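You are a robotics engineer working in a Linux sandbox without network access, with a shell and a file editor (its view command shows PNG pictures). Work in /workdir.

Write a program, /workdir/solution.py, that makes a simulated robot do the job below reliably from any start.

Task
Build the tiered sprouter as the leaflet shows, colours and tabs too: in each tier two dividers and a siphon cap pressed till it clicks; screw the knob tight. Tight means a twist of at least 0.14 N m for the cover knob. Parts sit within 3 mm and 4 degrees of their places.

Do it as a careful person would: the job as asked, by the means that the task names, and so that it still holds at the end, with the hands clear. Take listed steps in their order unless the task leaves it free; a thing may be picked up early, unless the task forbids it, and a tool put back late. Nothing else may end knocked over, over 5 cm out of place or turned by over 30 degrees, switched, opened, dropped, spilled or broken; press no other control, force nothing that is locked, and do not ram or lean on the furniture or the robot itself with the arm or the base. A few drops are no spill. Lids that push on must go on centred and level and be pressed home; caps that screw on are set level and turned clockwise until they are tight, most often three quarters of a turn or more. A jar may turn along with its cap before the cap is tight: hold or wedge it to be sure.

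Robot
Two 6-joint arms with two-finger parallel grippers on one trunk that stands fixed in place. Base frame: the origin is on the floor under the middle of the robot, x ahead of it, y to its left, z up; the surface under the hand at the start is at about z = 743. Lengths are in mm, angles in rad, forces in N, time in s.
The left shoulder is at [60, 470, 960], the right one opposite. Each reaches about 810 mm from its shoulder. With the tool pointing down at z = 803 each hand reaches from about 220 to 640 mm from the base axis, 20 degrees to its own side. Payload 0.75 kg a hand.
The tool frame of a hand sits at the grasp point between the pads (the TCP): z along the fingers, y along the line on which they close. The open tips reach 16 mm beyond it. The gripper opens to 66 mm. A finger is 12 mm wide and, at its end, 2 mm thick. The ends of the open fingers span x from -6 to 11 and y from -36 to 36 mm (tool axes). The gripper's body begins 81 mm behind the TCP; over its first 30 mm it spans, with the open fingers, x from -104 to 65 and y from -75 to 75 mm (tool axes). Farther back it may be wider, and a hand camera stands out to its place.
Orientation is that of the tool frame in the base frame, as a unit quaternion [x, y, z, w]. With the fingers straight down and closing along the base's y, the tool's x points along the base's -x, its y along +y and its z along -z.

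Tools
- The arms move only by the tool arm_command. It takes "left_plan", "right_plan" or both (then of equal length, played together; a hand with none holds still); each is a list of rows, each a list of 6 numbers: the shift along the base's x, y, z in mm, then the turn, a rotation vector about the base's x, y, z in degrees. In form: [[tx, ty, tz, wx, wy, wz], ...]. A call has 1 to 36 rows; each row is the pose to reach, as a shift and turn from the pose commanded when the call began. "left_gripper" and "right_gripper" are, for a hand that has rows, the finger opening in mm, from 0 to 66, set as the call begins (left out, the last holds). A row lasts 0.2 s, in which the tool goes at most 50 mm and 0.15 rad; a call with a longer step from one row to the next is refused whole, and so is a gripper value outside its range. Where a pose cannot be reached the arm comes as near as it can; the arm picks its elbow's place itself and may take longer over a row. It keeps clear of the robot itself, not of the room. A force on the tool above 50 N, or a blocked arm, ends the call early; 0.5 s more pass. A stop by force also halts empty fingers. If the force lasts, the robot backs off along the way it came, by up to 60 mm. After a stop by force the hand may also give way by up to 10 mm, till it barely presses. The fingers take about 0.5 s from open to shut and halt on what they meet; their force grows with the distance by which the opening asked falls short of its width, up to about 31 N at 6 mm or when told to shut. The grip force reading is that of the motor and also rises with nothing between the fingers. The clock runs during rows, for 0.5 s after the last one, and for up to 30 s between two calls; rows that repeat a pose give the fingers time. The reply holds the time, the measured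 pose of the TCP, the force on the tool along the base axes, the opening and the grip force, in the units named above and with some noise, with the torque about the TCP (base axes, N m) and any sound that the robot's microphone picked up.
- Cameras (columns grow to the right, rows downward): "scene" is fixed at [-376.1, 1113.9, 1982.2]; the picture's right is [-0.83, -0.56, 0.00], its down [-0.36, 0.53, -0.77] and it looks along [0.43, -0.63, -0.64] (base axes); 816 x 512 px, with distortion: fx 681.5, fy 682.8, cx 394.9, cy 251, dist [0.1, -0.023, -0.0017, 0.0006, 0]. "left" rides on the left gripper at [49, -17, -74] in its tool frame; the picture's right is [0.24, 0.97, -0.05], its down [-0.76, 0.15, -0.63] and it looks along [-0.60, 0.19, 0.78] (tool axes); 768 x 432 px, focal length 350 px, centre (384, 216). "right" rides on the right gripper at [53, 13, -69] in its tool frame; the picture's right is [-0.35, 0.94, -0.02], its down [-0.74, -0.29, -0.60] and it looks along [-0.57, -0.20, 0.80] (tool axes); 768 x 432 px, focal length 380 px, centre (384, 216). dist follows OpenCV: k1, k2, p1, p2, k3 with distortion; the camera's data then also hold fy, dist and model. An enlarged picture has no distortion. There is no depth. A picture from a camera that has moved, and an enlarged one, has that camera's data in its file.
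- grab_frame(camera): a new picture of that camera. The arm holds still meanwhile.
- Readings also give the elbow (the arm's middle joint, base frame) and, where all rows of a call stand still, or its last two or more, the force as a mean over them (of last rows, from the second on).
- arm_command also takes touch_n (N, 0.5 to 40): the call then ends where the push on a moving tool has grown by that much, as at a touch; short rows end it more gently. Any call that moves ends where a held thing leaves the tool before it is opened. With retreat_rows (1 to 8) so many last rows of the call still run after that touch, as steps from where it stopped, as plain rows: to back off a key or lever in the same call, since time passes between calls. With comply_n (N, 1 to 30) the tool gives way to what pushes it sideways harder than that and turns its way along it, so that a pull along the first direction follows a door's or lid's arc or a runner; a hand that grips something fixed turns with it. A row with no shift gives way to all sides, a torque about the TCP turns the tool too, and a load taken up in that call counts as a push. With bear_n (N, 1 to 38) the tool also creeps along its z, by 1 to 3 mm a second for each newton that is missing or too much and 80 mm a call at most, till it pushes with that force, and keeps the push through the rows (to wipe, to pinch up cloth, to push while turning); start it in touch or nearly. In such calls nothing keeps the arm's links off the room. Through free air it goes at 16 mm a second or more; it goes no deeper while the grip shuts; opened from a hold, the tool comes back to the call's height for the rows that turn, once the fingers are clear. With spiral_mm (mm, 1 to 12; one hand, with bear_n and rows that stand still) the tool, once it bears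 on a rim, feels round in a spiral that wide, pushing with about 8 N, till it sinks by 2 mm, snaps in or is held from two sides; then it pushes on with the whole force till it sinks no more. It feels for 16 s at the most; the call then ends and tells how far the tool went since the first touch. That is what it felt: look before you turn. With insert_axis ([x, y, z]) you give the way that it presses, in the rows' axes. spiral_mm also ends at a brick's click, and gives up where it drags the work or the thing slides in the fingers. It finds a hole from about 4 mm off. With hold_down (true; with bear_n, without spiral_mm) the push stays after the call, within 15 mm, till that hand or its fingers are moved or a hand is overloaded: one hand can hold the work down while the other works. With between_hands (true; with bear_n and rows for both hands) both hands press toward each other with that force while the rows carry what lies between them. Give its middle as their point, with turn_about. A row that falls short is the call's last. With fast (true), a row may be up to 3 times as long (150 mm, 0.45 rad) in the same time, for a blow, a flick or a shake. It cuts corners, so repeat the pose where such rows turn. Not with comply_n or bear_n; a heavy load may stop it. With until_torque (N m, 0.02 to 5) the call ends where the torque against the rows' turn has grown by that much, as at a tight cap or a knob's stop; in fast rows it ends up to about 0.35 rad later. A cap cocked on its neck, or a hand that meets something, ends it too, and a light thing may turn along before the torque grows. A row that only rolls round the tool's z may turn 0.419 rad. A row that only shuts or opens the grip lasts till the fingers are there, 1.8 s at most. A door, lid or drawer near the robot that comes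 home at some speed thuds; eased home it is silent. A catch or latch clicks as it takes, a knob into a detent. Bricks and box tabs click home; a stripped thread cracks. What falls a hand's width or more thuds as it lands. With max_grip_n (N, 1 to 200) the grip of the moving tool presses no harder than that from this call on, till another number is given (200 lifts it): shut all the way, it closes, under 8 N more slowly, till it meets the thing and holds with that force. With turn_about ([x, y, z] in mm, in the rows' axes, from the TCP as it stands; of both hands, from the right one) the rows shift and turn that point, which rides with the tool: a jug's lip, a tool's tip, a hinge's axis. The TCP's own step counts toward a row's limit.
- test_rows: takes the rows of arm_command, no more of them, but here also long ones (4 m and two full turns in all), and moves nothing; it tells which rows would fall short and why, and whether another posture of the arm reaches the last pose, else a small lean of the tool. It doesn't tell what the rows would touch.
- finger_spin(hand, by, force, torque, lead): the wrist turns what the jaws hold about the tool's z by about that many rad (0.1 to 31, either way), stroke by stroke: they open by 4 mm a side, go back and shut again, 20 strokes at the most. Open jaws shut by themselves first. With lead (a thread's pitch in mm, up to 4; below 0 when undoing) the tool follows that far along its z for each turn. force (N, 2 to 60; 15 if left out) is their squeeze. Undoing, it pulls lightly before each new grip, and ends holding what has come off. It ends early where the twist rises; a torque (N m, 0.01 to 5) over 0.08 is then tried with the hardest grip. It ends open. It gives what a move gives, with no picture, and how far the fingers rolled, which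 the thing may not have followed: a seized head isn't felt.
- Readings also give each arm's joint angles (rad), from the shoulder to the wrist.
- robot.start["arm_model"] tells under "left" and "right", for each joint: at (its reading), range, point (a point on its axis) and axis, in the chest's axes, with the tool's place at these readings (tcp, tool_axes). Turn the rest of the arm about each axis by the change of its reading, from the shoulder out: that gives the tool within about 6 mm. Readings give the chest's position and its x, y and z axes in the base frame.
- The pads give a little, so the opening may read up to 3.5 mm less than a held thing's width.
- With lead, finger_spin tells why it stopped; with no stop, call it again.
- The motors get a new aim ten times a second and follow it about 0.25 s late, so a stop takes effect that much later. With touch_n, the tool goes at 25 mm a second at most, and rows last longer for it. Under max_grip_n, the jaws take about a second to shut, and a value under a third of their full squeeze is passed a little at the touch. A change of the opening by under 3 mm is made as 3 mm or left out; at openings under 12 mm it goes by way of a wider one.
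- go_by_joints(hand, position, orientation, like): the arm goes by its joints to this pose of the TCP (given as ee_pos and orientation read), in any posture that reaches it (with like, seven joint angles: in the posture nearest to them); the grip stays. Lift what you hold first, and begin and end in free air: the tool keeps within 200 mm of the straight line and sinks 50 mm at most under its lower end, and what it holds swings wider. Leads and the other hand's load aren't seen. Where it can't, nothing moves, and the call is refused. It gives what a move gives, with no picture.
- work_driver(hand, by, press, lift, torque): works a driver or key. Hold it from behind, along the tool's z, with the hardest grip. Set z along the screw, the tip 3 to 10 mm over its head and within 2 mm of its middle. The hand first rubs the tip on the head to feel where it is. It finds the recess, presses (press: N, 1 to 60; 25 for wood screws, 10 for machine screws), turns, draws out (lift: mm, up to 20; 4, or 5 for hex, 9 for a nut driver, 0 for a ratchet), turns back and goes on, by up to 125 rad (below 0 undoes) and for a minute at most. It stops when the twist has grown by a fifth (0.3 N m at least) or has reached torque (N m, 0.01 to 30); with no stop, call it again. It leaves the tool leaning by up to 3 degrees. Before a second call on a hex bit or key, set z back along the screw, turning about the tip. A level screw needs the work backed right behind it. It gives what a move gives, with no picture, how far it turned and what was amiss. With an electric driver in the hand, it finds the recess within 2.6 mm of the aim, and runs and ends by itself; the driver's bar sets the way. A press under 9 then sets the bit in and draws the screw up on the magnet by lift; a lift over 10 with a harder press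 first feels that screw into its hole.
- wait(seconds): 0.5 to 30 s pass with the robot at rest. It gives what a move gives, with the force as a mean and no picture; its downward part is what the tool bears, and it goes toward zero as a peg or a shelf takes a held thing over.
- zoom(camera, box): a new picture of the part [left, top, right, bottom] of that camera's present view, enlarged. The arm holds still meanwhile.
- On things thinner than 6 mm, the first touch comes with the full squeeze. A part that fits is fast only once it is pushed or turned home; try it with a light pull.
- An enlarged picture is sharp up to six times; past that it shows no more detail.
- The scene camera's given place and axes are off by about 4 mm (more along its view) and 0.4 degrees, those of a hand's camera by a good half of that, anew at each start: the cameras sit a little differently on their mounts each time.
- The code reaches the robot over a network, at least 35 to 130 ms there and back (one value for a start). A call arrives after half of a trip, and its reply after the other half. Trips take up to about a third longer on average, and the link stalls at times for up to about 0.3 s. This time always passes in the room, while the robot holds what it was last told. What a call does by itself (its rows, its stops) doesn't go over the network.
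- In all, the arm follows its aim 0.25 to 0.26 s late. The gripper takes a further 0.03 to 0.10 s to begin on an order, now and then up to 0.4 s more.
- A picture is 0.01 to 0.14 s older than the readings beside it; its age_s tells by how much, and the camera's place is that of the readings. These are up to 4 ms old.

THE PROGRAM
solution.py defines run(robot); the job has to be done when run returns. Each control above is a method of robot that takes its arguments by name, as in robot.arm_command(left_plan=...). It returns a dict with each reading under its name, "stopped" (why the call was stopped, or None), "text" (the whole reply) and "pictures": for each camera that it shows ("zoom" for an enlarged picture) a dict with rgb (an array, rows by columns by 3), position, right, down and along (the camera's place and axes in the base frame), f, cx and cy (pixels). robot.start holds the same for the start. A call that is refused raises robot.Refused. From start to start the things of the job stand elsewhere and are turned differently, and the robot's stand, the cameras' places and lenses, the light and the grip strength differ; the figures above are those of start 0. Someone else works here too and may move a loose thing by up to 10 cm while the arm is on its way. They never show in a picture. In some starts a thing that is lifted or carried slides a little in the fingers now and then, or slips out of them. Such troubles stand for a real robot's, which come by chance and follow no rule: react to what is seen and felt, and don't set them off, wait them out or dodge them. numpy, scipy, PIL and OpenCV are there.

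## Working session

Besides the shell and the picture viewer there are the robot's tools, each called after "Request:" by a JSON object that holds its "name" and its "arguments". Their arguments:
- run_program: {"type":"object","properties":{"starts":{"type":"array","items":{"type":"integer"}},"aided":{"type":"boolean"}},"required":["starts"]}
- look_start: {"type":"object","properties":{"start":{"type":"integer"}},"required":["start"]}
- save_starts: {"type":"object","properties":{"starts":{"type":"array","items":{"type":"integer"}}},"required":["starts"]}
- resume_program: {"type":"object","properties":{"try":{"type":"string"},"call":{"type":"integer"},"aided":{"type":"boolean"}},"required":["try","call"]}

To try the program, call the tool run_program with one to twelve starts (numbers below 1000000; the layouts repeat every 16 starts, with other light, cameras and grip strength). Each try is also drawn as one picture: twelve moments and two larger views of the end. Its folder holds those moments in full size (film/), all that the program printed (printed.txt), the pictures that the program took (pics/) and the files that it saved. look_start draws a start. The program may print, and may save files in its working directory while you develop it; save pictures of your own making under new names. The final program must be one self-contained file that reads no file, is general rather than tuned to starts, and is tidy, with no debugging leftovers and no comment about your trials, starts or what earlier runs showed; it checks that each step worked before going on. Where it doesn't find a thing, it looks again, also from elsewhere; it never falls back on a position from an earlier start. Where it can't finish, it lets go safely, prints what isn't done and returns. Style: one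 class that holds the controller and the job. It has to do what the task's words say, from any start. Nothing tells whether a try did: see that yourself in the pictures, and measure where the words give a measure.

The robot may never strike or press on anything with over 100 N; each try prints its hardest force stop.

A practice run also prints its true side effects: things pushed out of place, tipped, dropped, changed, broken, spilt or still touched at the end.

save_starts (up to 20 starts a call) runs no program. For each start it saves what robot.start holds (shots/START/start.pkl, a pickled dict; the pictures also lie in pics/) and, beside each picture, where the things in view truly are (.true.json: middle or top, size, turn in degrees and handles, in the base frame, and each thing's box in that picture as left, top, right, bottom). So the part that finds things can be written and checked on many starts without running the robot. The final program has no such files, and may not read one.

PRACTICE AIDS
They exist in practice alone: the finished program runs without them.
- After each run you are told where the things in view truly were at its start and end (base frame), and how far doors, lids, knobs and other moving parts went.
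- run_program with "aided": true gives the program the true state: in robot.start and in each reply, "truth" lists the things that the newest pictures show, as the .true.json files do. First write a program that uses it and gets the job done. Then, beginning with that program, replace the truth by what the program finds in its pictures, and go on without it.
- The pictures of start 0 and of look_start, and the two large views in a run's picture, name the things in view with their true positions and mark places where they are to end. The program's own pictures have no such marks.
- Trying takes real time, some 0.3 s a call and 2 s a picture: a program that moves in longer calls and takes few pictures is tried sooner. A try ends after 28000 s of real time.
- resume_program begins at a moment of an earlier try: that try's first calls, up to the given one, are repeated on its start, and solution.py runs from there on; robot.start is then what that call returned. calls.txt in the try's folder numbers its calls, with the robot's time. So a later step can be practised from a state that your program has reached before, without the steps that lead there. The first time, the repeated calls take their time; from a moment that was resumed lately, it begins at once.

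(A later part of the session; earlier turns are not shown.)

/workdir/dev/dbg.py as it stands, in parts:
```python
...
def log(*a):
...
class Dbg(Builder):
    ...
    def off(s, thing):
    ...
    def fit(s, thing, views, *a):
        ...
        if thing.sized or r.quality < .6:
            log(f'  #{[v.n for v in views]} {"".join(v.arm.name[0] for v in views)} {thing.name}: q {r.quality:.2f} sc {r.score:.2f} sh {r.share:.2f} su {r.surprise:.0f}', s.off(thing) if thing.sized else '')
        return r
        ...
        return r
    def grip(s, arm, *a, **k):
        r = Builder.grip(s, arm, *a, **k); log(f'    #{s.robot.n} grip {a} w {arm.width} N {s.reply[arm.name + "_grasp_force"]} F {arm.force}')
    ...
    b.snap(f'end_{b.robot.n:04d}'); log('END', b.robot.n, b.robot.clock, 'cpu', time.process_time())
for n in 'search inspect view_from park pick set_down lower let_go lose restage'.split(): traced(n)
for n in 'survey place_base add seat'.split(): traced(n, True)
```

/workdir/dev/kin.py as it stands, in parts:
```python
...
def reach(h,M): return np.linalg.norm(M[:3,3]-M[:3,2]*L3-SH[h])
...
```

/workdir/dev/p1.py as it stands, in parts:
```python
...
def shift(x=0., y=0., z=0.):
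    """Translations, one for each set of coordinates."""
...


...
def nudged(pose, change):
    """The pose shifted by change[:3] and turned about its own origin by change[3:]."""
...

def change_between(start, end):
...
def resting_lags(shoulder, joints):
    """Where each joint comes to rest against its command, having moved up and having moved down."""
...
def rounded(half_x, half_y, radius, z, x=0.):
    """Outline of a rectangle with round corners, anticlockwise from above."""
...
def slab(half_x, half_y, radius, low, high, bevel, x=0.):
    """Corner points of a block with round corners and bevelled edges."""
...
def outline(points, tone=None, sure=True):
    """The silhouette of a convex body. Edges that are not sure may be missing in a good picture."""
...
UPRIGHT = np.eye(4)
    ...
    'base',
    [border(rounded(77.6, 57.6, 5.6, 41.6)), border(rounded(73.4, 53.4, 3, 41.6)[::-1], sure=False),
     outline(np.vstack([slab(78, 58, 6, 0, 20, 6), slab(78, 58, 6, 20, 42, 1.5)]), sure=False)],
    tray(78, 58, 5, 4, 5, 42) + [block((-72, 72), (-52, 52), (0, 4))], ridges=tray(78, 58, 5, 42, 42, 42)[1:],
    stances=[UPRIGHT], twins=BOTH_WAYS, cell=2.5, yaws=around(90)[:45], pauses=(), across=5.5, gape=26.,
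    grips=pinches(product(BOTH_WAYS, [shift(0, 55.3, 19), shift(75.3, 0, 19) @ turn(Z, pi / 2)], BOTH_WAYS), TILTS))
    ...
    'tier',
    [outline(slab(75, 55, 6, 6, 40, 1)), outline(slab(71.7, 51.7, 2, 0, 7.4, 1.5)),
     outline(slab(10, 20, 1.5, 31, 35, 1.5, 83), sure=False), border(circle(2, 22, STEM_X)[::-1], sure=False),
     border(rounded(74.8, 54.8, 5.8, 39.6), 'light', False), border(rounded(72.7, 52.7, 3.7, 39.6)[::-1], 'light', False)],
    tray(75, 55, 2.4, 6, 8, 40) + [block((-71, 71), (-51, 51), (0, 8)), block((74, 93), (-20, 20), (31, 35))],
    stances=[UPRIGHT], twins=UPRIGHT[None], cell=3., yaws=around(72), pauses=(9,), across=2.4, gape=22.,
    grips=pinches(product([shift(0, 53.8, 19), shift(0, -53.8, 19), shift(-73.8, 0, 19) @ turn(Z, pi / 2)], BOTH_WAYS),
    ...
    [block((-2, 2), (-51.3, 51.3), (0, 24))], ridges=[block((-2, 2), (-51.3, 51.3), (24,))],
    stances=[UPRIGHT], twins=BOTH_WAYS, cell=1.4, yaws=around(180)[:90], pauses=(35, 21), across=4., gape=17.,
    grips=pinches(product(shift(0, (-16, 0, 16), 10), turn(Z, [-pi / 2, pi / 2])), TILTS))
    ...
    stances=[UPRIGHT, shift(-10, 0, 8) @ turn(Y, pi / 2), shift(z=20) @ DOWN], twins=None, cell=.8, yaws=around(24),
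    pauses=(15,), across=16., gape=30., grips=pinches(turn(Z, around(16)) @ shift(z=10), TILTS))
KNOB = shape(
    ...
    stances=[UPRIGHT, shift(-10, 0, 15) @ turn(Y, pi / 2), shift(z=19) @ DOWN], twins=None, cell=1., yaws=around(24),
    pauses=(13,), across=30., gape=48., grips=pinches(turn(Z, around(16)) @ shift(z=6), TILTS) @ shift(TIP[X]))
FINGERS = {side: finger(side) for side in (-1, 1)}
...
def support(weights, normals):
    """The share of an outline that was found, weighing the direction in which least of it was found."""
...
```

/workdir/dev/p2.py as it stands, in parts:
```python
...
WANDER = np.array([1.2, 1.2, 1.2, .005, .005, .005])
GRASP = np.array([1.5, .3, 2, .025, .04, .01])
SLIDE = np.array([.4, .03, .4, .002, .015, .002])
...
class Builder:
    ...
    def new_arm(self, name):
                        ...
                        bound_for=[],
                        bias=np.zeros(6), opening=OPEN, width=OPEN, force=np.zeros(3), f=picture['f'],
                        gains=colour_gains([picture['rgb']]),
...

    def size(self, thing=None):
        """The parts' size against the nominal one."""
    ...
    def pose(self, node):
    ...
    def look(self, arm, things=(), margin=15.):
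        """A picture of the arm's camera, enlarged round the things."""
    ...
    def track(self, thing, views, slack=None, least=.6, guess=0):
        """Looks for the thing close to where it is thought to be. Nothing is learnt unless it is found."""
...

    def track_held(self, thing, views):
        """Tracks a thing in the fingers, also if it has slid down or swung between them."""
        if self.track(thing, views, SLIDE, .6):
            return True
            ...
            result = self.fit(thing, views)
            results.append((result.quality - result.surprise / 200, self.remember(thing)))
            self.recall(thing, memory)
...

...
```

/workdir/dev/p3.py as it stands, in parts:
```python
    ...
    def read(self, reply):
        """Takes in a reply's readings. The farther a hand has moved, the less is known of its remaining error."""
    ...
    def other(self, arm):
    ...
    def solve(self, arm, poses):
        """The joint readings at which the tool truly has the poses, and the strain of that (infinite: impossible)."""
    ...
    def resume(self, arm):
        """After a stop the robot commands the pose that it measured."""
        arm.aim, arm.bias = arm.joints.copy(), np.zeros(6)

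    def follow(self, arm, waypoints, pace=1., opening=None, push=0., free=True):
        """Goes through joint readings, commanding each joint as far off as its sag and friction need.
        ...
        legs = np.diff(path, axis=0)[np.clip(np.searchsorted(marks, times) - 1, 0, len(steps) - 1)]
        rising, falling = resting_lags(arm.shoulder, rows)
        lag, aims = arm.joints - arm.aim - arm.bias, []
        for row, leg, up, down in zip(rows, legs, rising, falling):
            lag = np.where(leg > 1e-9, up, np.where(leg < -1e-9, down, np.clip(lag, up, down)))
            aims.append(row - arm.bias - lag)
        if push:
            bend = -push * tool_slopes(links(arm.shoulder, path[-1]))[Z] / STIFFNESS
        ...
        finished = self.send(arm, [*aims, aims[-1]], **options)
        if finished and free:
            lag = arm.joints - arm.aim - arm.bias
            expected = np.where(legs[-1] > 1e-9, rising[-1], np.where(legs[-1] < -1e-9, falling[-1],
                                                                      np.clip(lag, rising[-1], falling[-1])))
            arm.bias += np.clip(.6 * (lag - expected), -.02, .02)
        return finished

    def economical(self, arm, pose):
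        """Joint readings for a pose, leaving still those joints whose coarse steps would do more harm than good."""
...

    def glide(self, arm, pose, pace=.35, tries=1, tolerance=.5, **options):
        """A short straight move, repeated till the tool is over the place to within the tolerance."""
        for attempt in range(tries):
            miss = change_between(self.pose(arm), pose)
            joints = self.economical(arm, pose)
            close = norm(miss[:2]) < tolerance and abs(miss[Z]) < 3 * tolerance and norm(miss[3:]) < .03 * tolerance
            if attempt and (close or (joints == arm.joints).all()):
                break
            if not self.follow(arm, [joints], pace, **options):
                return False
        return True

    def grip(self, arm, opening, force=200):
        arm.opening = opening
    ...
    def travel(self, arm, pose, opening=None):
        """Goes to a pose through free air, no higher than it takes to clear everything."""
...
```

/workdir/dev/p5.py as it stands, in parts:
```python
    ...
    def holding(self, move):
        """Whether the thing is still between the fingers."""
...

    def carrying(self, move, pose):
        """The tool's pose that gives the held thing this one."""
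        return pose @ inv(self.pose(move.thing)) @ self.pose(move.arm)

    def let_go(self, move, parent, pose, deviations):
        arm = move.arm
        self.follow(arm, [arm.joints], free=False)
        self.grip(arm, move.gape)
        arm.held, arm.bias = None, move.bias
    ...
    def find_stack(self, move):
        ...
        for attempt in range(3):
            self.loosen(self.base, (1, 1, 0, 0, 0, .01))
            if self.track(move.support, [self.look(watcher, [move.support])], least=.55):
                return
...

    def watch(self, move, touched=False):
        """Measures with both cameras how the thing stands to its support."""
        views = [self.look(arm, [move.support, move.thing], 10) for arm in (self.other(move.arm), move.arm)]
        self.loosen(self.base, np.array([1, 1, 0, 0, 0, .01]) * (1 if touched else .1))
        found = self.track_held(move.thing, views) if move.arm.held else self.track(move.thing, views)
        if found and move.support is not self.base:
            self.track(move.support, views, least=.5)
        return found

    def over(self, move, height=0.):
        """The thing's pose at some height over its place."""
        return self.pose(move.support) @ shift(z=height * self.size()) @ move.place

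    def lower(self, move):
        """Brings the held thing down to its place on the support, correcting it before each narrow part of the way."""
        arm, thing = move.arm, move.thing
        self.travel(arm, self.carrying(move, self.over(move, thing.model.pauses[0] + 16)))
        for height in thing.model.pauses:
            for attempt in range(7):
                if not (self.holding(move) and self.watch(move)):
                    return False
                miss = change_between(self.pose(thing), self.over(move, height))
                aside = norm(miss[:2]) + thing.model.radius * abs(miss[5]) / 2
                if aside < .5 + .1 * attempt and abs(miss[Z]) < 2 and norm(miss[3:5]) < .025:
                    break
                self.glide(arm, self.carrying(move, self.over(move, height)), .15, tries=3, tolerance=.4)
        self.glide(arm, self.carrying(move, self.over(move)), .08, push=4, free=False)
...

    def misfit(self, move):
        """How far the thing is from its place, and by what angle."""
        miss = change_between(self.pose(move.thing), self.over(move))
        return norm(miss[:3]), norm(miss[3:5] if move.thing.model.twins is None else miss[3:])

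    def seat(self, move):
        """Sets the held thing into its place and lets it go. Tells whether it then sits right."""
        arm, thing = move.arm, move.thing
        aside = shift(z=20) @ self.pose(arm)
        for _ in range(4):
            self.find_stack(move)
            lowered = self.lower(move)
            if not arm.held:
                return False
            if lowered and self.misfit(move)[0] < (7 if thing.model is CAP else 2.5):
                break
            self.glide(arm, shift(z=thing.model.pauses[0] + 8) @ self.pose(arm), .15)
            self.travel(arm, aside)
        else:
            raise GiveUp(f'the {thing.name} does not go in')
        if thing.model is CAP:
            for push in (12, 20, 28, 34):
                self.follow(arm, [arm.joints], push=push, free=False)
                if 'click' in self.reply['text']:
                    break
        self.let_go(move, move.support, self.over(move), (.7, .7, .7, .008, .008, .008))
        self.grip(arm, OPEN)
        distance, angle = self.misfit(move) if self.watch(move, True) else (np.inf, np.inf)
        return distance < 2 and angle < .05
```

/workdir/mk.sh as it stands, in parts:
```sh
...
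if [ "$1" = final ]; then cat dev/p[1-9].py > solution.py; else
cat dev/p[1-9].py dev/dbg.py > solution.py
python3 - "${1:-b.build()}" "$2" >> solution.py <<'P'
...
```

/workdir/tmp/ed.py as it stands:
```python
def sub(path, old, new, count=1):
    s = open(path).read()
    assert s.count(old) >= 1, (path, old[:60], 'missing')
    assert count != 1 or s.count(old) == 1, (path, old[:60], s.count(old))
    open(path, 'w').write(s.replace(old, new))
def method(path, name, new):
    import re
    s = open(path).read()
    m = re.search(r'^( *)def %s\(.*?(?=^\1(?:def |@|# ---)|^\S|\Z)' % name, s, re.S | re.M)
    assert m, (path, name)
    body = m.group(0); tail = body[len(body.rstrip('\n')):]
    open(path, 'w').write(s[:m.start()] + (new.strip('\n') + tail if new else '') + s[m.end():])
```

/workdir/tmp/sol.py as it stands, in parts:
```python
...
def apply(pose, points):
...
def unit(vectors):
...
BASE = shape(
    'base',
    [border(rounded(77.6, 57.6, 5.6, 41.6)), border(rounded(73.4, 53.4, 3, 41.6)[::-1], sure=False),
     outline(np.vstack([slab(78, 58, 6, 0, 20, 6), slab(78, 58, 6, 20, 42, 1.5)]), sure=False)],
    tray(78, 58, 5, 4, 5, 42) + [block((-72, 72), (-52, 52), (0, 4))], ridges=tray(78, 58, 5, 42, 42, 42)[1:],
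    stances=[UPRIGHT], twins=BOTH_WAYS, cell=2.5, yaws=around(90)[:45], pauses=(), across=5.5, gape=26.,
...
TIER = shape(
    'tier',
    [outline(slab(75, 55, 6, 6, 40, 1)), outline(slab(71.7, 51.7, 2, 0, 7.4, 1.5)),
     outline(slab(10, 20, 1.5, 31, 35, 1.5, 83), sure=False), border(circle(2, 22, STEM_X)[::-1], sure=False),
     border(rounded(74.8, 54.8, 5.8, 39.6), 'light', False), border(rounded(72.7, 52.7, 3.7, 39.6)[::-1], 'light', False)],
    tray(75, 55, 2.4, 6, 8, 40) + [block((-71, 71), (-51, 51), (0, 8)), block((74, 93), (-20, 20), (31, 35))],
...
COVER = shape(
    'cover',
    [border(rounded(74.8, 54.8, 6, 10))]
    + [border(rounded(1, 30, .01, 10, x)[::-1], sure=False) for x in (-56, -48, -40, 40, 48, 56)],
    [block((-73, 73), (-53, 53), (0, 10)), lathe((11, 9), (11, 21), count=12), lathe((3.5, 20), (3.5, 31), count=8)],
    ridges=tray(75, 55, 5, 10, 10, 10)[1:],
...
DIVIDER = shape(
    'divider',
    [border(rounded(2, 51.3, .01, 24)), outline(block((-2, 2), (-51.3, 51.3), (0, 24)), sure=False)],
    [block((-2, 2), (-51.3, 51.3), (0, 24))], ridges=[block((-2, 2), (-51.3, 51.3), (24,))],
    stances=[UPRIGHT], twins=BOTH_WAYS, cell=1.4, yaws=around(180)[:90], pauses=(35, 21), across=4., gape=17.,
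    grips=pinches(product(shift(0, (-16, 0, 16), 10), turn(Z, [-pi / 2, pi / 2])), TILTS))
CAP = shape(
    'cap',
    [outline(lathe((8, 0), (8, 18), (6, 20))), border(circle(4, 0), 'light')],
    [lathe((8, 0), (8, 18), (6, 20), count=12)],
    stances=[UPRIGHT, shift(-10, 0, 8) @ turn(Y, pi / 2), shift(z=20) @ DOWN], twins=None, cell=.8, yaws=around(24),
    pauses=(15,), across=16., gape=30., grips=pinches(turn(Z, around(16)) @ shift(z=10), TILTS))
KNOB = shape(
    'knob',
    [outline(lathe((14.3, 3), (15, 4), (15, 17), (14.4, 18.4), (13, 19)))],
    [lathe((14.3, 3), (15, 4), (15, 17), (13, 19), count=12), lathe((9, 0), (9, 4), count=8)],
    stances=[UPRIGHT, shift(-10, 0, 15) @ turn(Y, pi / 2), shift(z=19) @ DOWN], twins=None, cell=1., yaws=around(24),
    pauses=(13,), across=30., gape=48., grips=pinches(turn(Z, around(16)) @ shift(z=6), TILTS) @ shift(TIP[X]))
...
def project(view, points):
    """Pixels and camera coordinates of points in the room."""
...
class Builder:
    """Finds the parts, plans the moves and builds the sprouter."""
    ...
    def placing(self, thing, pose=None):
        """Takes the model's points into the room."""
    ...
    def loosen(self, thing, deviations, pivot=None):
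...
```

View /workdir/tmp/a.png

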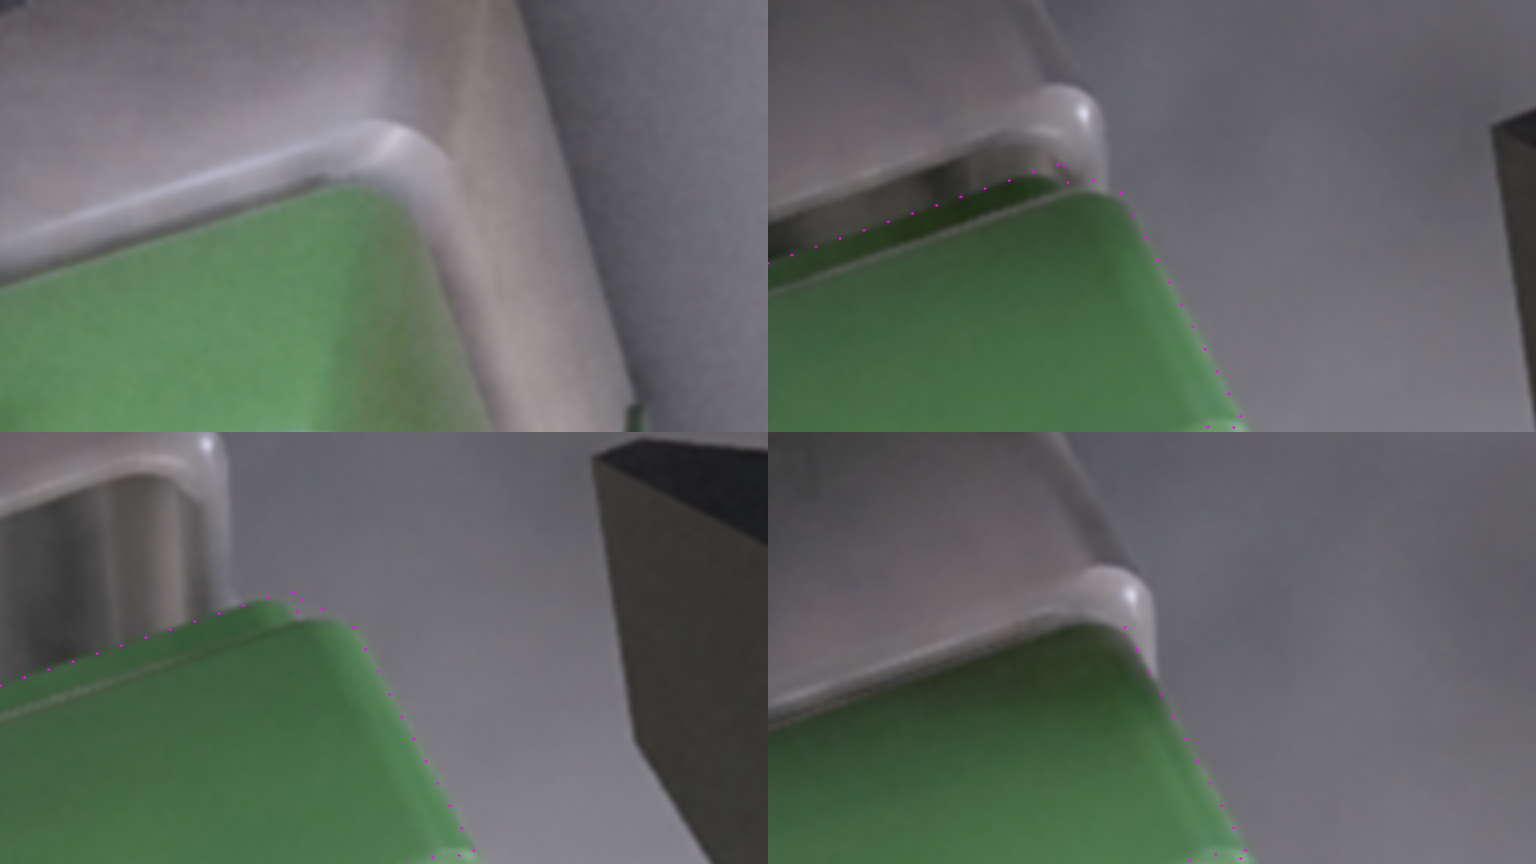

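```bash
cd /workdir && cat > tmp/mc.py <<'E'
from vw import *
import sol; sol.LOG=open('/dev/null','w')
kind=sys.argv[1]; model={'tier':TIER,'base':BASE,'cover':COVER,'divider':DIVIDER,'cap':CAP,'knob':KNOB}[kind]
S=[1.0,1.075,1.054,1.047,1.047,1.03,1.079,1.012,1.037,1.033,1.035,.965,.97,.953,.972,1.03]
NP=len(model.edges)*4; A=np.zeros((NP,NP)); B=np.zeros(NP); cnt=0; tot=[]
for R in sys.argv[2:]:
  for p in sorted(glob.glob(f'/workdir/runs/{R}/snap/[0-9]*.pkl')):
    n=int(os.path.basename(p)[:4]); b,v=load(R,n)
    b.state[0]=S[int(R.split('start')[1])%16]-1; b.covariance[0]=0; b.covariance[:,0]=0
    for t in b.known():
        if t.model is not model: continue
        s=b.sight(v,t)
        if len(s.points)<150 or s.share<.4: continue
        b.loosen(t,(2,2,2,.02,.02,.02)); r=Builder.fit(b,t,[v])
        if r.score<.68: continue
        s=r.sights[0]; moved,sl,sc=b.slopes(s)
        if sc.mean()<1.5: continue
        mis=s.places-moved[:,None]; odds=s.evidence*np.exp(-.5*(mis/np.maximum(1.3,.6*sc[:,None]))**2); tt=odds.sum(1); w=tt/(tt+.12); e=mis[np.arange(len(mis)),odds.argmax(1)]
        P=s.points; J=np.zeros((len(P),NP)); pl=b.placing(t); base=project(v,apply(pl,P))[0]
        for k,edge in enumerate(model.edges):
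            lo,hi=edge.points.min(0),edge.points.max(0); c=(lo+hi)/2; h=(hi-lo)/2; rr=min(6,h[0],h[1]) if model.twins is not None else h[0]
            out=unit(((P-c)-np.clip(P-c,-(h-rr),h-rr))*(1,1,0)); up=np.clip((P[:,2]-lo[2]-1)/max(hi[2]-lo[2]-2,1e-3),0,1) if hi[2]-lo[2]>8 else np.ones(len(P))
            for j,d in enumerate([out*up[:,None],(0,0,1)*up[:,None],out*(1-up[:,None]),(0,0,1)*(1-up[:,None])]):
                J[:,4*k+j]=(s.numbers==k)*((project(v,apply(pl,P+.1*d))[0]-base)*s.normals).sum(1)*10
        G=sl[:,t.at]; W=w/(1+(.3*sc)**2)*min(1,100/len(w))
        H=np.linalg.inv(G.T@(G*W[:,None])+np.diag([.02]*3+[100]*3)); JG=J.T@(G*W[:,None])
        A+=J.T@(J*W[:,None])-JG@H@JG.T; B+=J.T@(W*e)-JG@H@(G.T@(W*e)); cnt+=1; tot.append((r.quality,r.score,np.sqrt((w*(e/sc)**2).sum()/w.sum())))
prior=np.ones(NP); prior[:2]=1e4
C=np.linalg.inv(A+np.diag(prior)); x=C@B; np.set_printoptions(precision=2)
print(cnt,'views',np.mean(tot,0)); print('per edge: top out, top z, bottom out, bottom z | sd'); print(np.c_[x.reshape(-1,4),np.sqrt(np.diag(C)).reshape(-1,4)])
E
cd tmp && (python3 mc.py tier 015_start0 019_start0 020_start0 013_start1 013_start7 & python3 mc.py base 015_start0 016_start0 013_start1 013_start7 013_start10; python3 mc.py cover 015_start0 013_start1 013_start7 013_start10 013_start14; python3 mc.py divider 020_start0; wait)
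```

```text
7 views [0.92 0.94 0.11]
per edge: top out, top z, bottom out, bottom z | sd
[[-0.   -0.    0.    0.    0.01  0.01  1.    1.  ]
 [-0.06  0.2   0.08 -0.28  0.06  0.29  0.28  0.94]]Traceback (most recent call last):
  File "/workdir/tmp/mc.py", line 8, in <module>
    n=int(os.path.basename(p)[:4]); b,v=load(R,n)
                                        ~~~~^^^^^
  File "/workdir/tmp/vw.py", line 6, in load
    b, more = restore(f'{run}/snap/{n:04d}.pkl'); return b, view_of(b, run, n, more)
                                                            ~~~~~~~^^^^^^^^^^^^^^^^^
  File "/workdir/tmp/vw.py", line 14, in view_of
    v = Record(arm=arm, n=n, pose=b.pose(arm.camera), f=more['f'], centre=more['centre'], size=rgb.shape[1::-1], rgb=cv2.GaussianBlur(rgb.astype('f4'), (0, 0), .7) * arm.gains)
                                                                                                                                                                      ^^^^^^^^^
AttributeError: 'types.SimpleNamespace' object has no attribute 'gains'
Traceback (most recent call last):
  File "/workdir/tmp/mc.py", line 8, in <module>
    n=int(os.path.basename(p)[:4]); b,v=load(R,n)
                                        ~~~~^^^^^
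  File "/workdir/tmp/vw.py", line 6, in load
    b, more = restore(f'{run}/snap/{n:04d}.pkl'); return b, view_of(b, run, n, more)
                                                            ~~~~~~~^^^^^^^^^^^^^^^^^
  File "/workdir/tmp/vw.py", line 14, in view_of
    v = Record(arm=arm, n=n, pose=b.pose(arm.camera), f=more['f'], centre=more['centre'], size=rgb.shape[1::-1], rgb=cv2.GaussianBlur(rgb.astype('f4'), (0, 0), .7) * arm.gains)
                                                                                                                                                                      ^^^^^^^^^
AttributeError: 'types.SimpleNamespace' object has no attribute 'gains'
Traceback (most recent call last):
  File "/workdir/tmp/mc.py", line 8, in <module>
    n=int(os.path.basename(p)[:4]); b,v=load(R,n)
                                        ~~~~^^^^^
  File "/workdir/tmp/vw.py", line 6, in load
    b, more = restore(f'{run}/snap/{n:04d}.pkl'); return b, view_of(b, run, n, more)
                                                            ~~~~~~~^^^^^^^^^^^^^^^^^
  File "/workdir/tmp/vw.py", line 14, in view_of
    v = Record(arm=arm, n=n, pose=b.pose(arm.camera), f=more['f'], centre=more['centre'], size=rgb.shape[1::-1], rgb=cv2.GaussianBlur(rgb.astype('f4'), (0, 0), .7) * arm.gains)
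                                                                                                                                                                      ^^^^^^^^^
AttributeError: 'types.SimpleNamespace' object has no attribute 'gains'
```

```bash
cd /workdir && sed -i 's/\* arm.gains)/* getattr(arm, "gains", 1))/' tmp/vw.py; cd tmp && (python3 mc.py tier 015_start0 019_start0 020_start0 013_start1 013_start7 > o1.txt 2>&1 & python3 mc.py base 015_start0 016_start0 013_start1 013_start7 013_start10 2>&1 | tail -6; python3 mc.py cover 015_start0 013_start1 013_start7 013_start10 013_start14 2>&1 | tail -9; wait; tail -9 o1.txt)
```

```text
    b.loosen(t,(2,2,2,.02,.02,.02)); r=Builder.fit(b,t,[v])
                                       ~~~~~~~~~~~^^^^^^^^^
  File "/workdir/tmp/sol.py", line 692, in fit
    variance = self.doubt ** 2 + blur ** 2 / 2 + (.25 * scale) ** 2
               ^^^^^^^^^^
AttributeError: 'Dbg' object has no attribute 'doubt'
Traceback (most recent call last):
  File "/workdir/tmp/mc.py", line 14, in <module>
    b.loosen(t,(2,2,2,.02,.02,.02)); r=Builder.fit(b,t,[v])
                                       ~~~~~~~~~~~^^^^^^^^^
  File "/workdir/tmp/sol.py", line 692, in fit
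    variance = self.doubt ** 2 + blur ** 2 / 2 + (.25 * scale) ** 2
               ^^^^^^^^^^
AttributeError: 'Dbg' object has no attribute 'doubt'
Traceback (most recent call last):
  File "/workdir/tmp/mc.py", line 14, in <module>
    b.loosen(t,(2,2,2,.02,.02,.02)); r=Builder.fit(b,t,[v])
                                       ~~~~~~~~~~~^^^^^^^^^
  File "/workdir/tmp/sol.py", line 692, in fit
    variance = self.doubt ** 2 + blur ** 2 / 2 + (.25 * scale) ** 2
               ^^^^^^^^^^
AttributeError: 'Dbg' object has no attribute 'doubt'
```

```bash
cd /workdir && sed -i 's/b,v=load(R,n)$/b,v=load(R,n); b.doubt=1/' tmp/mc.py; cd tmp && (python3 mc.py tier 015_start0 019_start0 020_start0 013_start1 013_start7 > o1.txt 2>&1 & python3 mc.py base 015_start0 016_start0 013_start1 013_start7 013_start10 2>&1 | tail -6; python3 mc.py cover 015_start0 013_start1 013_start7 013_start10 013_start14 2>&1 | tail -9; wait; tail -9 o1.txt)
```

```text
18 views [0.87 0.85 0.36]
per edge: top out, top z, bottom out, bottom z | sd
[[ 0.    0.    0.    0.    0.01  0.01  1.    1.  ]
 [-0.63  0.01  0.    0.    0.04  0.06  1.    1.  ]
 [-0.16  0.24 -0.76  0.06  0.1   0.1   0.13  0.24]]
0 views nan
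per edge: top out, top z, bottom out, bottom z | sd
[[0.   0.   0.   0.   0.01 0.01 1.   1.  ]
 [0.   0.   0.   0.   1.   1.   1.   1.  ]
 [0.   0.   0.   0.   1.   1.   1.   1.  ]
 [0.   0.   0.   0.   1.   1.   1.   1.  ]
 [0.   0.   0.   0.   1.   1.   1.   1.  ]
 [0.   0.   0.   0.   1.   1.   1.   1.  ]
 [0.   0.   0.   0.   1.   1.   1.   1.  ]]
43 views [0.68 0.77 0.32]
per edge: top out, top z, bottom out, bottom z | sd
[[ 0.    0.   -0.08  1.23  0.01  0.01  0.09  0.15]
 [-1.3  -1.44  0.    0.    0.26  0.26  1.    1.  ]
 [-0.27 -0.1   0.    0.    0.07  0.1   1.    1.  ]
 [-0.06  0.23  0.    0.    0.08  0.14  1.    1.  ]
 [ 0.12 -0.22  0.    0.    0.06  0.11  1.    1.  ]
 [-0.07  0.01  0.    0.    0.04  0.06  1.    1.  ]]
```

```bash
cd /workdir && python3 - <<'E'
import sys; sys.path.insert(0,'tmp')
from ed import *
sub('dev/p1.py', "outline(slab(75, 55, 6, 6, 40, 1)), outline(slab(71.7, 51.7, 2, 0, 7.4, 1.5)),", "outline(slab(75, 55, 6, 7.2, 40, 1)), outline(slab(71.3, 51.3, 4, 0, 7.4, 1)),")
sub('dev/p1.py', "slab(10, 20, 1.5, 31, 35, 1.5, 83)", "slab(9.8, 19.8, 1.5, 31, 35, 1.5, 83)")
sub('dev/p1.py', "rounded(73.4, 53.4, 3, 41.6)", "rounded(72.9, 52.9, 3, 41.6)")
sub('dev/p1.py', "slab(78, 58, 6, 0, 20, 6)", "slab(77.3, 57.3, 6, 0, 20, 6)")
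s=open('dev/p1.py').read()
s=s.replace('pauses=()','gates=()').replace('pauses=(9,)','gates=(6,)').replace('pauses=(35, 21)','gates=(32, 18)').replace('pauses=(15,)','gates=(12,)').replace('pauses=(13,)','gates=(10,)')
open('dev/p1.py','w').write(s)
sub('dev/p2.py', "bias=np.zeros(6)", "bias=np.zeros((2, 6))")
sub('dev/p3.py', "arm.aim, arm.bias = arm.joints.copy(), np.zeros(6)", "arm.aim, arm.bias = arm.joints.copy(), np.zeros((2, 6))")
sub('dev/p3.py', """        rising, falling = resting_lags(arm.shoulder, rows)
        lag, aims = arm.joints - arm.aim - arm.bias, []
        for row, leg, up, down in zip(rows, legs, rising, falling):
            lag = np.where(leg > 1e-9, up, np.where(leg < -1e-9, down, np.clip(lag, up, down)))
            aims.append(row - arm.bias - lag)
""", """        lag, aims = arm.joints - arm.aim, []
        for row, leg, up, down in zip(rows, legs, *(resting_lags(arm.shoulder, rows) + arm.bias[:, None])):
            lag = np.select([leg > 1e-9, leg < -1e-9], [up, down], np.clip(lag, .8 * up + .2 * down, .2 * up + .8 * down))
            aims.append(row - lag)
""")
sub('dev/p3.py', """        if finished and free:
            lag = arm.joints - arm.aim - arm.bias
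            expected = np.where(legs[-1] > 1e-9, rising[-1], np.where(legs[-1] < -1e-9, falling[-1],
                                                                      np.clip(lag, rising[-1], falling[-1])))
            arm.bias += np.clip(.6 * (lag - expected), -.02, .02)
        return finished
""", """        miss = arm.joints - path[-1]
        if finished and free and abs(miss).max() < .04 and norm(arm.force) < 16:
            moved = np.array([legs[-1] > 1e-9, legs[-1] < -1e-9])
            arm.bias = np.clip(arm.bias + (.5 * moved + .15 * moved[::-1]) * miss, -.02, .02)
        return finished
""")
method('dev/p3.py', 'glide', '''
    def glide(self, arm, pose, pace=.35, tries=1, tolerance=.5, **options):
        """A short straight move, repeated till the tool is over the place to within the tolerance."""
        for attempt in range(tries):
            miss = change_between(self.pose(arm), pose)
            joints = self.economical(arm, pose)
            close = norm(miss[:2]) < tolerance and abs(miss[Z]) < 3 * tolerance and norm(miss[3:]) < .03 * tolerance
            if attempt and (close or (joints == arm.joints).all()):
                break
            if abs(joints - arm.joints).max() > .8 or not self.follow(arm, [joints], pace, **options):
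                return False
        return True
''')
method('dev/p5.py', 'carrying', '''
    def carrying(self, move, pose):
        """The tool's pose that gives the held thing this one, or as nearly as level as the arm can reach."""
        grip = inv(self.pose(move.thing)) @ self.pose(move.arm)
        swing = change_between(pose @ grip, pose @ move.grip) * (0, 0, 0, 1, 1, 1)
        poses = np.array([nudged(pose, share * swing) @ grip for share in np.linspace(0, 1, 9)])
        return poses[np.argmax(np.r_[np.isfinite(self.solve(move.arm, poses[:-1])[1]), True])]
''')
method('dev/p5.py', 'watch', '''
    def watch(self, move, touched=False):
        """Measures with both cameras how the thing stands to its support. False if it isn't seen."""
        views = [self.look(arm, [move.support, move.thing], 10) for arm in (self.other(move.arm), move.arm)]
        slack = 4 if touched else 1
        found = self.track_held(move.thing, views, slack) if move.arm.held else self.track(move.thing, views)
        if found and move.support is not self.base:
            for slack in (.2 * slack, 3):
                self.loosen(self.base, slack * SKID)
                if self.track(move.support, views, least=.4):
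                    break
        return found
''')
sub('dev/p2.py', "def track_held(self, thing, views):", "def track_held(self, thing, views, slack=1.):")
sub('dev/p2.py', "views, SLIDE, .6)", "views, slack * SLIDE, .6)")
sub('dev/p2.py', "GRASP = np", "SKID = np.array([1, 1, 0, 0, 0, .01])\nGRASP = np")
sub('dev/p2.py', "result.quality - result.surprise / 200", "(result.quality + result.score) / 2 - result.surprise / 200")
sub('dev/p5.py', """            self.loosen(self.base, (1, 1, 0, 0, 0, .01))
            if self.track(move.support, [self.look(watcher, [move.support])], least=.55):""", """            self.loosen(self.base, SKID)
            if self.track(move.support, [self.look(watcher, [move.support])], least=.5):""")
method('dev/p5.py', 'misfit', '''
    def misfit(self, move):
        """How far the thing is beside its place, how high over it its highest foot is, and how much it leans."""
        model, miss = move.thing.model, change_between(self.over(move), self.pose(move.thing))
        corners = apply(inv(self.over(move)) @ self.placing(move.thing), model.corners)
        return Record(aside=norm(miss[:2]) + (model.twins is not None) * model.radius * abs(miss[5]) / 2,
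                      height=miss[Z] / self.size(), top=(corners[:, Z] / self.size() - model.corners[:, Z]).max(),
                      lean=norm(miss[3:5]))

    def steer(self, move, height, pace, aside=UPRIGHT, **options):
        return self.glide(move.arm, self.carrying(move, self.over(move, height) @ aside), pace, **options)

    def thread(self, move, gate, aside):
        """Lines the held thing up over a narrow part of its way and tells whether it then goes through."""
        for _ in range(3):
            self.steer(move, gate + 6, .2, aside, tries=2, tolerance=1)
            if not (self.holding(move) and self.watch(move)):
                return False
            if self.misfit(move).aside < 2.5 and self.misfit(move).lean < .03:
                break
        for step in range(7):
            miss = change_between(self.over(move, gate) @ aside, self.pose(move.thing))
            if step and norm(miss[:2]) + move.thing.model.radius * abs(miss[5]) / 2 < .45 + .05 * step:
                break
            self.steer(move, gate + np.clip(miss[Z] - 1.2, 2, 5), .1, aside)
        self.steer(move, gate - 5, .05, aside, free=False)
        return self.holding(move) and self.watch(move, True) and self.misfit(move).top < gate - 1.5
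''')
method('dev/p5.py', 'lower', '')
sub('dev/p5.py', "    def seat(self, move):", '''    def lower(self, move):
        """Brings the held thing down to its place on the support."""
        gates = move.thing.model.gates
        self.travel(move.arm, self.carrying(move, self.over(move, gates[0] + 22)))
        if not (self.holding(move) and self.watch(move)):
            return False
        for gate in gates:
            if not any(move.arm.held and self.thread(move, gate, aside) for aside in FEELERS):
                return False
        self.steer(move, 0, .08, push=2, free=False)
        return self.holding(move)

    def seat(self, move):''')
sub('dev/p2.py', "SKID = np", "FEELERS = shift((0, 0, 0, 0, 1.2, -1.2), (0, 0, 1.2, -1.2, 0, 0))\nSKID = np")
sub('dev/p5.py', "for _ in range(4):\n            self.find_stack", "for _ in range(2):\n            self.find_stack")
sub('dev/p5.py', "if lowered and self.misfit(move)[0] < (7 if thing.model is CAP else 2.5):", "if lowered:")
sub('dev/p5.py', "thing.model.pauses[0] + 8", "thing.model.gates[0] + 12")
sub('dev/p5.py', """        distance, angle = self.misfit(move) if self.watch(move, True) else (np.inf, np.inf)
        return distance < 2 and angle < .05""", """        return self.watch(move, True) and max(self.misfit(move).aside, self.misfit(move).top) < 2.5""")
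# debugging aids
sub('dev/dbg.py', "    def grip(s, arm, *a, **k):", """    def follow(s, arm, waypoints, *a, **k):
        before = [arm.joints.copy(), arm.aim.copy(), np.array(waypoints[-1]) - ([arm.joints, *waypoints][-2])]; r = Builder.follow(s, arm, waypoints, *a, **k)
        open('moves.txt', 'a').write(' '.join(map(str, np.r_[arm is s.left, k.get('free', True) and r, bool(arm.held) and arm.held.model.radius, (a or [1])[0], np.ravel(before), waypoints[-1], arm.aim, arm.joints, arm.force].round(6))) + '\\n')
        if abs(arm.joints - waypoints[-1]).max() > .03: log('    !! lag', ((arm.joints - waypoints[-1]) * 1e3).round(), arm.force)
        return r
    def track_held(s, thing, views, *a):
        s.hush = []; r = Builder.track_held(s, thing, views, *a); lines = s.hush; s.hush = None
        for l in lines[:1]: log(l[1])
        if len(lines) > 1: log('  searched' + max(lines[1:])[1])
        return r
    def grip(s, arm, *a, **k):""")
sub('dev/dbg.py', """            log(f'  #{[v.n for v in views]}""", """            line = (f'  #{[v.n for v in views]}""")
sub('dev/dbg.py', """su {r.surprise:.0f}', s.off(thing) if thing.sized else '')""", """su {r.surprise:.0f} ' + (s.off(thing) if thing.sized else ''))
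            if getattr(s, 'hush', None) is None: log(line)
            else: s.hush.append(((r.quality + r.score) / 2 - r.surprise / 200, line))""")
sub('dev/dbg.py', "'search inspect view_from park pick set_down lower let_go lose restage'", "'search inspect view_from park pick set_down thread let_go lose restage'")
E
./mk.sh "for a in b.arms: a.bias=np.array([a.bias]*2)
for st in list(b.steps())[1:4]: b.add(*st)" runs/020_start0/snap/add_0127.pkl
```

```text
(no output)
```

Request:
{"name": "resume_program", "arguments": {"try": "020_start0", "call": 127, "aided": true}}

```text
start 0: the program ran to its end; ended at 537 s after 263 calls; force stops 0; side effects: st siphon2 is still touched; picture: runs/021_start0/film.png
truly, at the start (base frame, mm): sprouter base middle [462.0, 69.0, 765.0], turned 125.0 degrees; green tier middle [489.0, 279.0, 772.0], turned 101.0 degrees; bed divider middle [414.0, -337.0, 764.0], turned 106.0 degrees; bed divider middle [419.0, -367.0, 764.0], turned 97.0 degrees; yellow tier middle [376.0, -219.0, 772.0], turned 115.0 degrees; bed divider middle [417.0, -414.0, 764.0], turned 99.0 degrees; bed divider middle [555.0, -330.0, 764.0], turned 99.0 degrees; orange tier middle [534.0, -190.0, 772.0], turned -73.0 degrees; bed divider middle [554.0, -377.0, 764.0], turned 105.0 degrees; bed divider middle [570.0, -402.0, 764.0], turned 101.0 degrees; sprouter cover middle [358.0, 253.0, 767.0], turned -78.0 degrees; siphon cap middle [483.0, 399.0, 760.0], turned -14.0 degrees; siphon cap middle [481.0, 463.0, 760.0], turned 129.0 degrees; siphon cap middle [340.0, 431.0, 760.0], turned -74.0 degrees; cover knob middle [285.0, 352.0, 761.0], turned -162.0 degrees; divider board middle [467.0, -269.0, 753.0], turned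 -81.0 degrees
truly, at the end (base frame, mm): sprouter base middle [349.0, 38.0, 765.0], turned 151.0 degrees; green tier middle [340.0, 42.0, 800.0], turned 151.0 degrees; bed divider middle [414.0, -337.0, 764.0], turned 106.0 degrees; bed divider middle [326.0, 49.0, 800.0], turned 151.0 degrees; yellow tier middle [376.0, -219.0, 772.0], turned 115.0 degrees; bed divider middle [368.0, 26.0, 800.0], turned 151.0 degrees; bed divider middle [555.0, -329.0, 764.0], turned 99.0 degrees; orange tier middle [534.0, -190.0, 772.0], turned -73.0 degrees; bed divider middle [554.0, -377.0, 764.0], turned 105.0 degrees; bed divider middle [570.0, -401.0, 764.0], turned 101.0 degrees; sprouter cover middle [359.0, 256.0, 767.0], turned -79.0 degrees; siphon cap middle [488.0, 397.0, 759.0], turned -63.0 degrees; siphon cap middle [488.0, 466.0, 759.0], turned 26.0 degrees; siphon cap middle [395.0, 416.0, 807.0], turned -90.0 degrees; cover knob middle [289.0, 358.0, 761.0], turned -163.0 degrees; siphon board middle [417.0, 319.0, 748.0], turned -80.0 degrees
**k)
  File "solution.py", line 1494, in seat
    raise GiveUp(f'the {thing.name} does not go in')
<run_path>.GiveUp: the siphon cap 1 does not go in
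```

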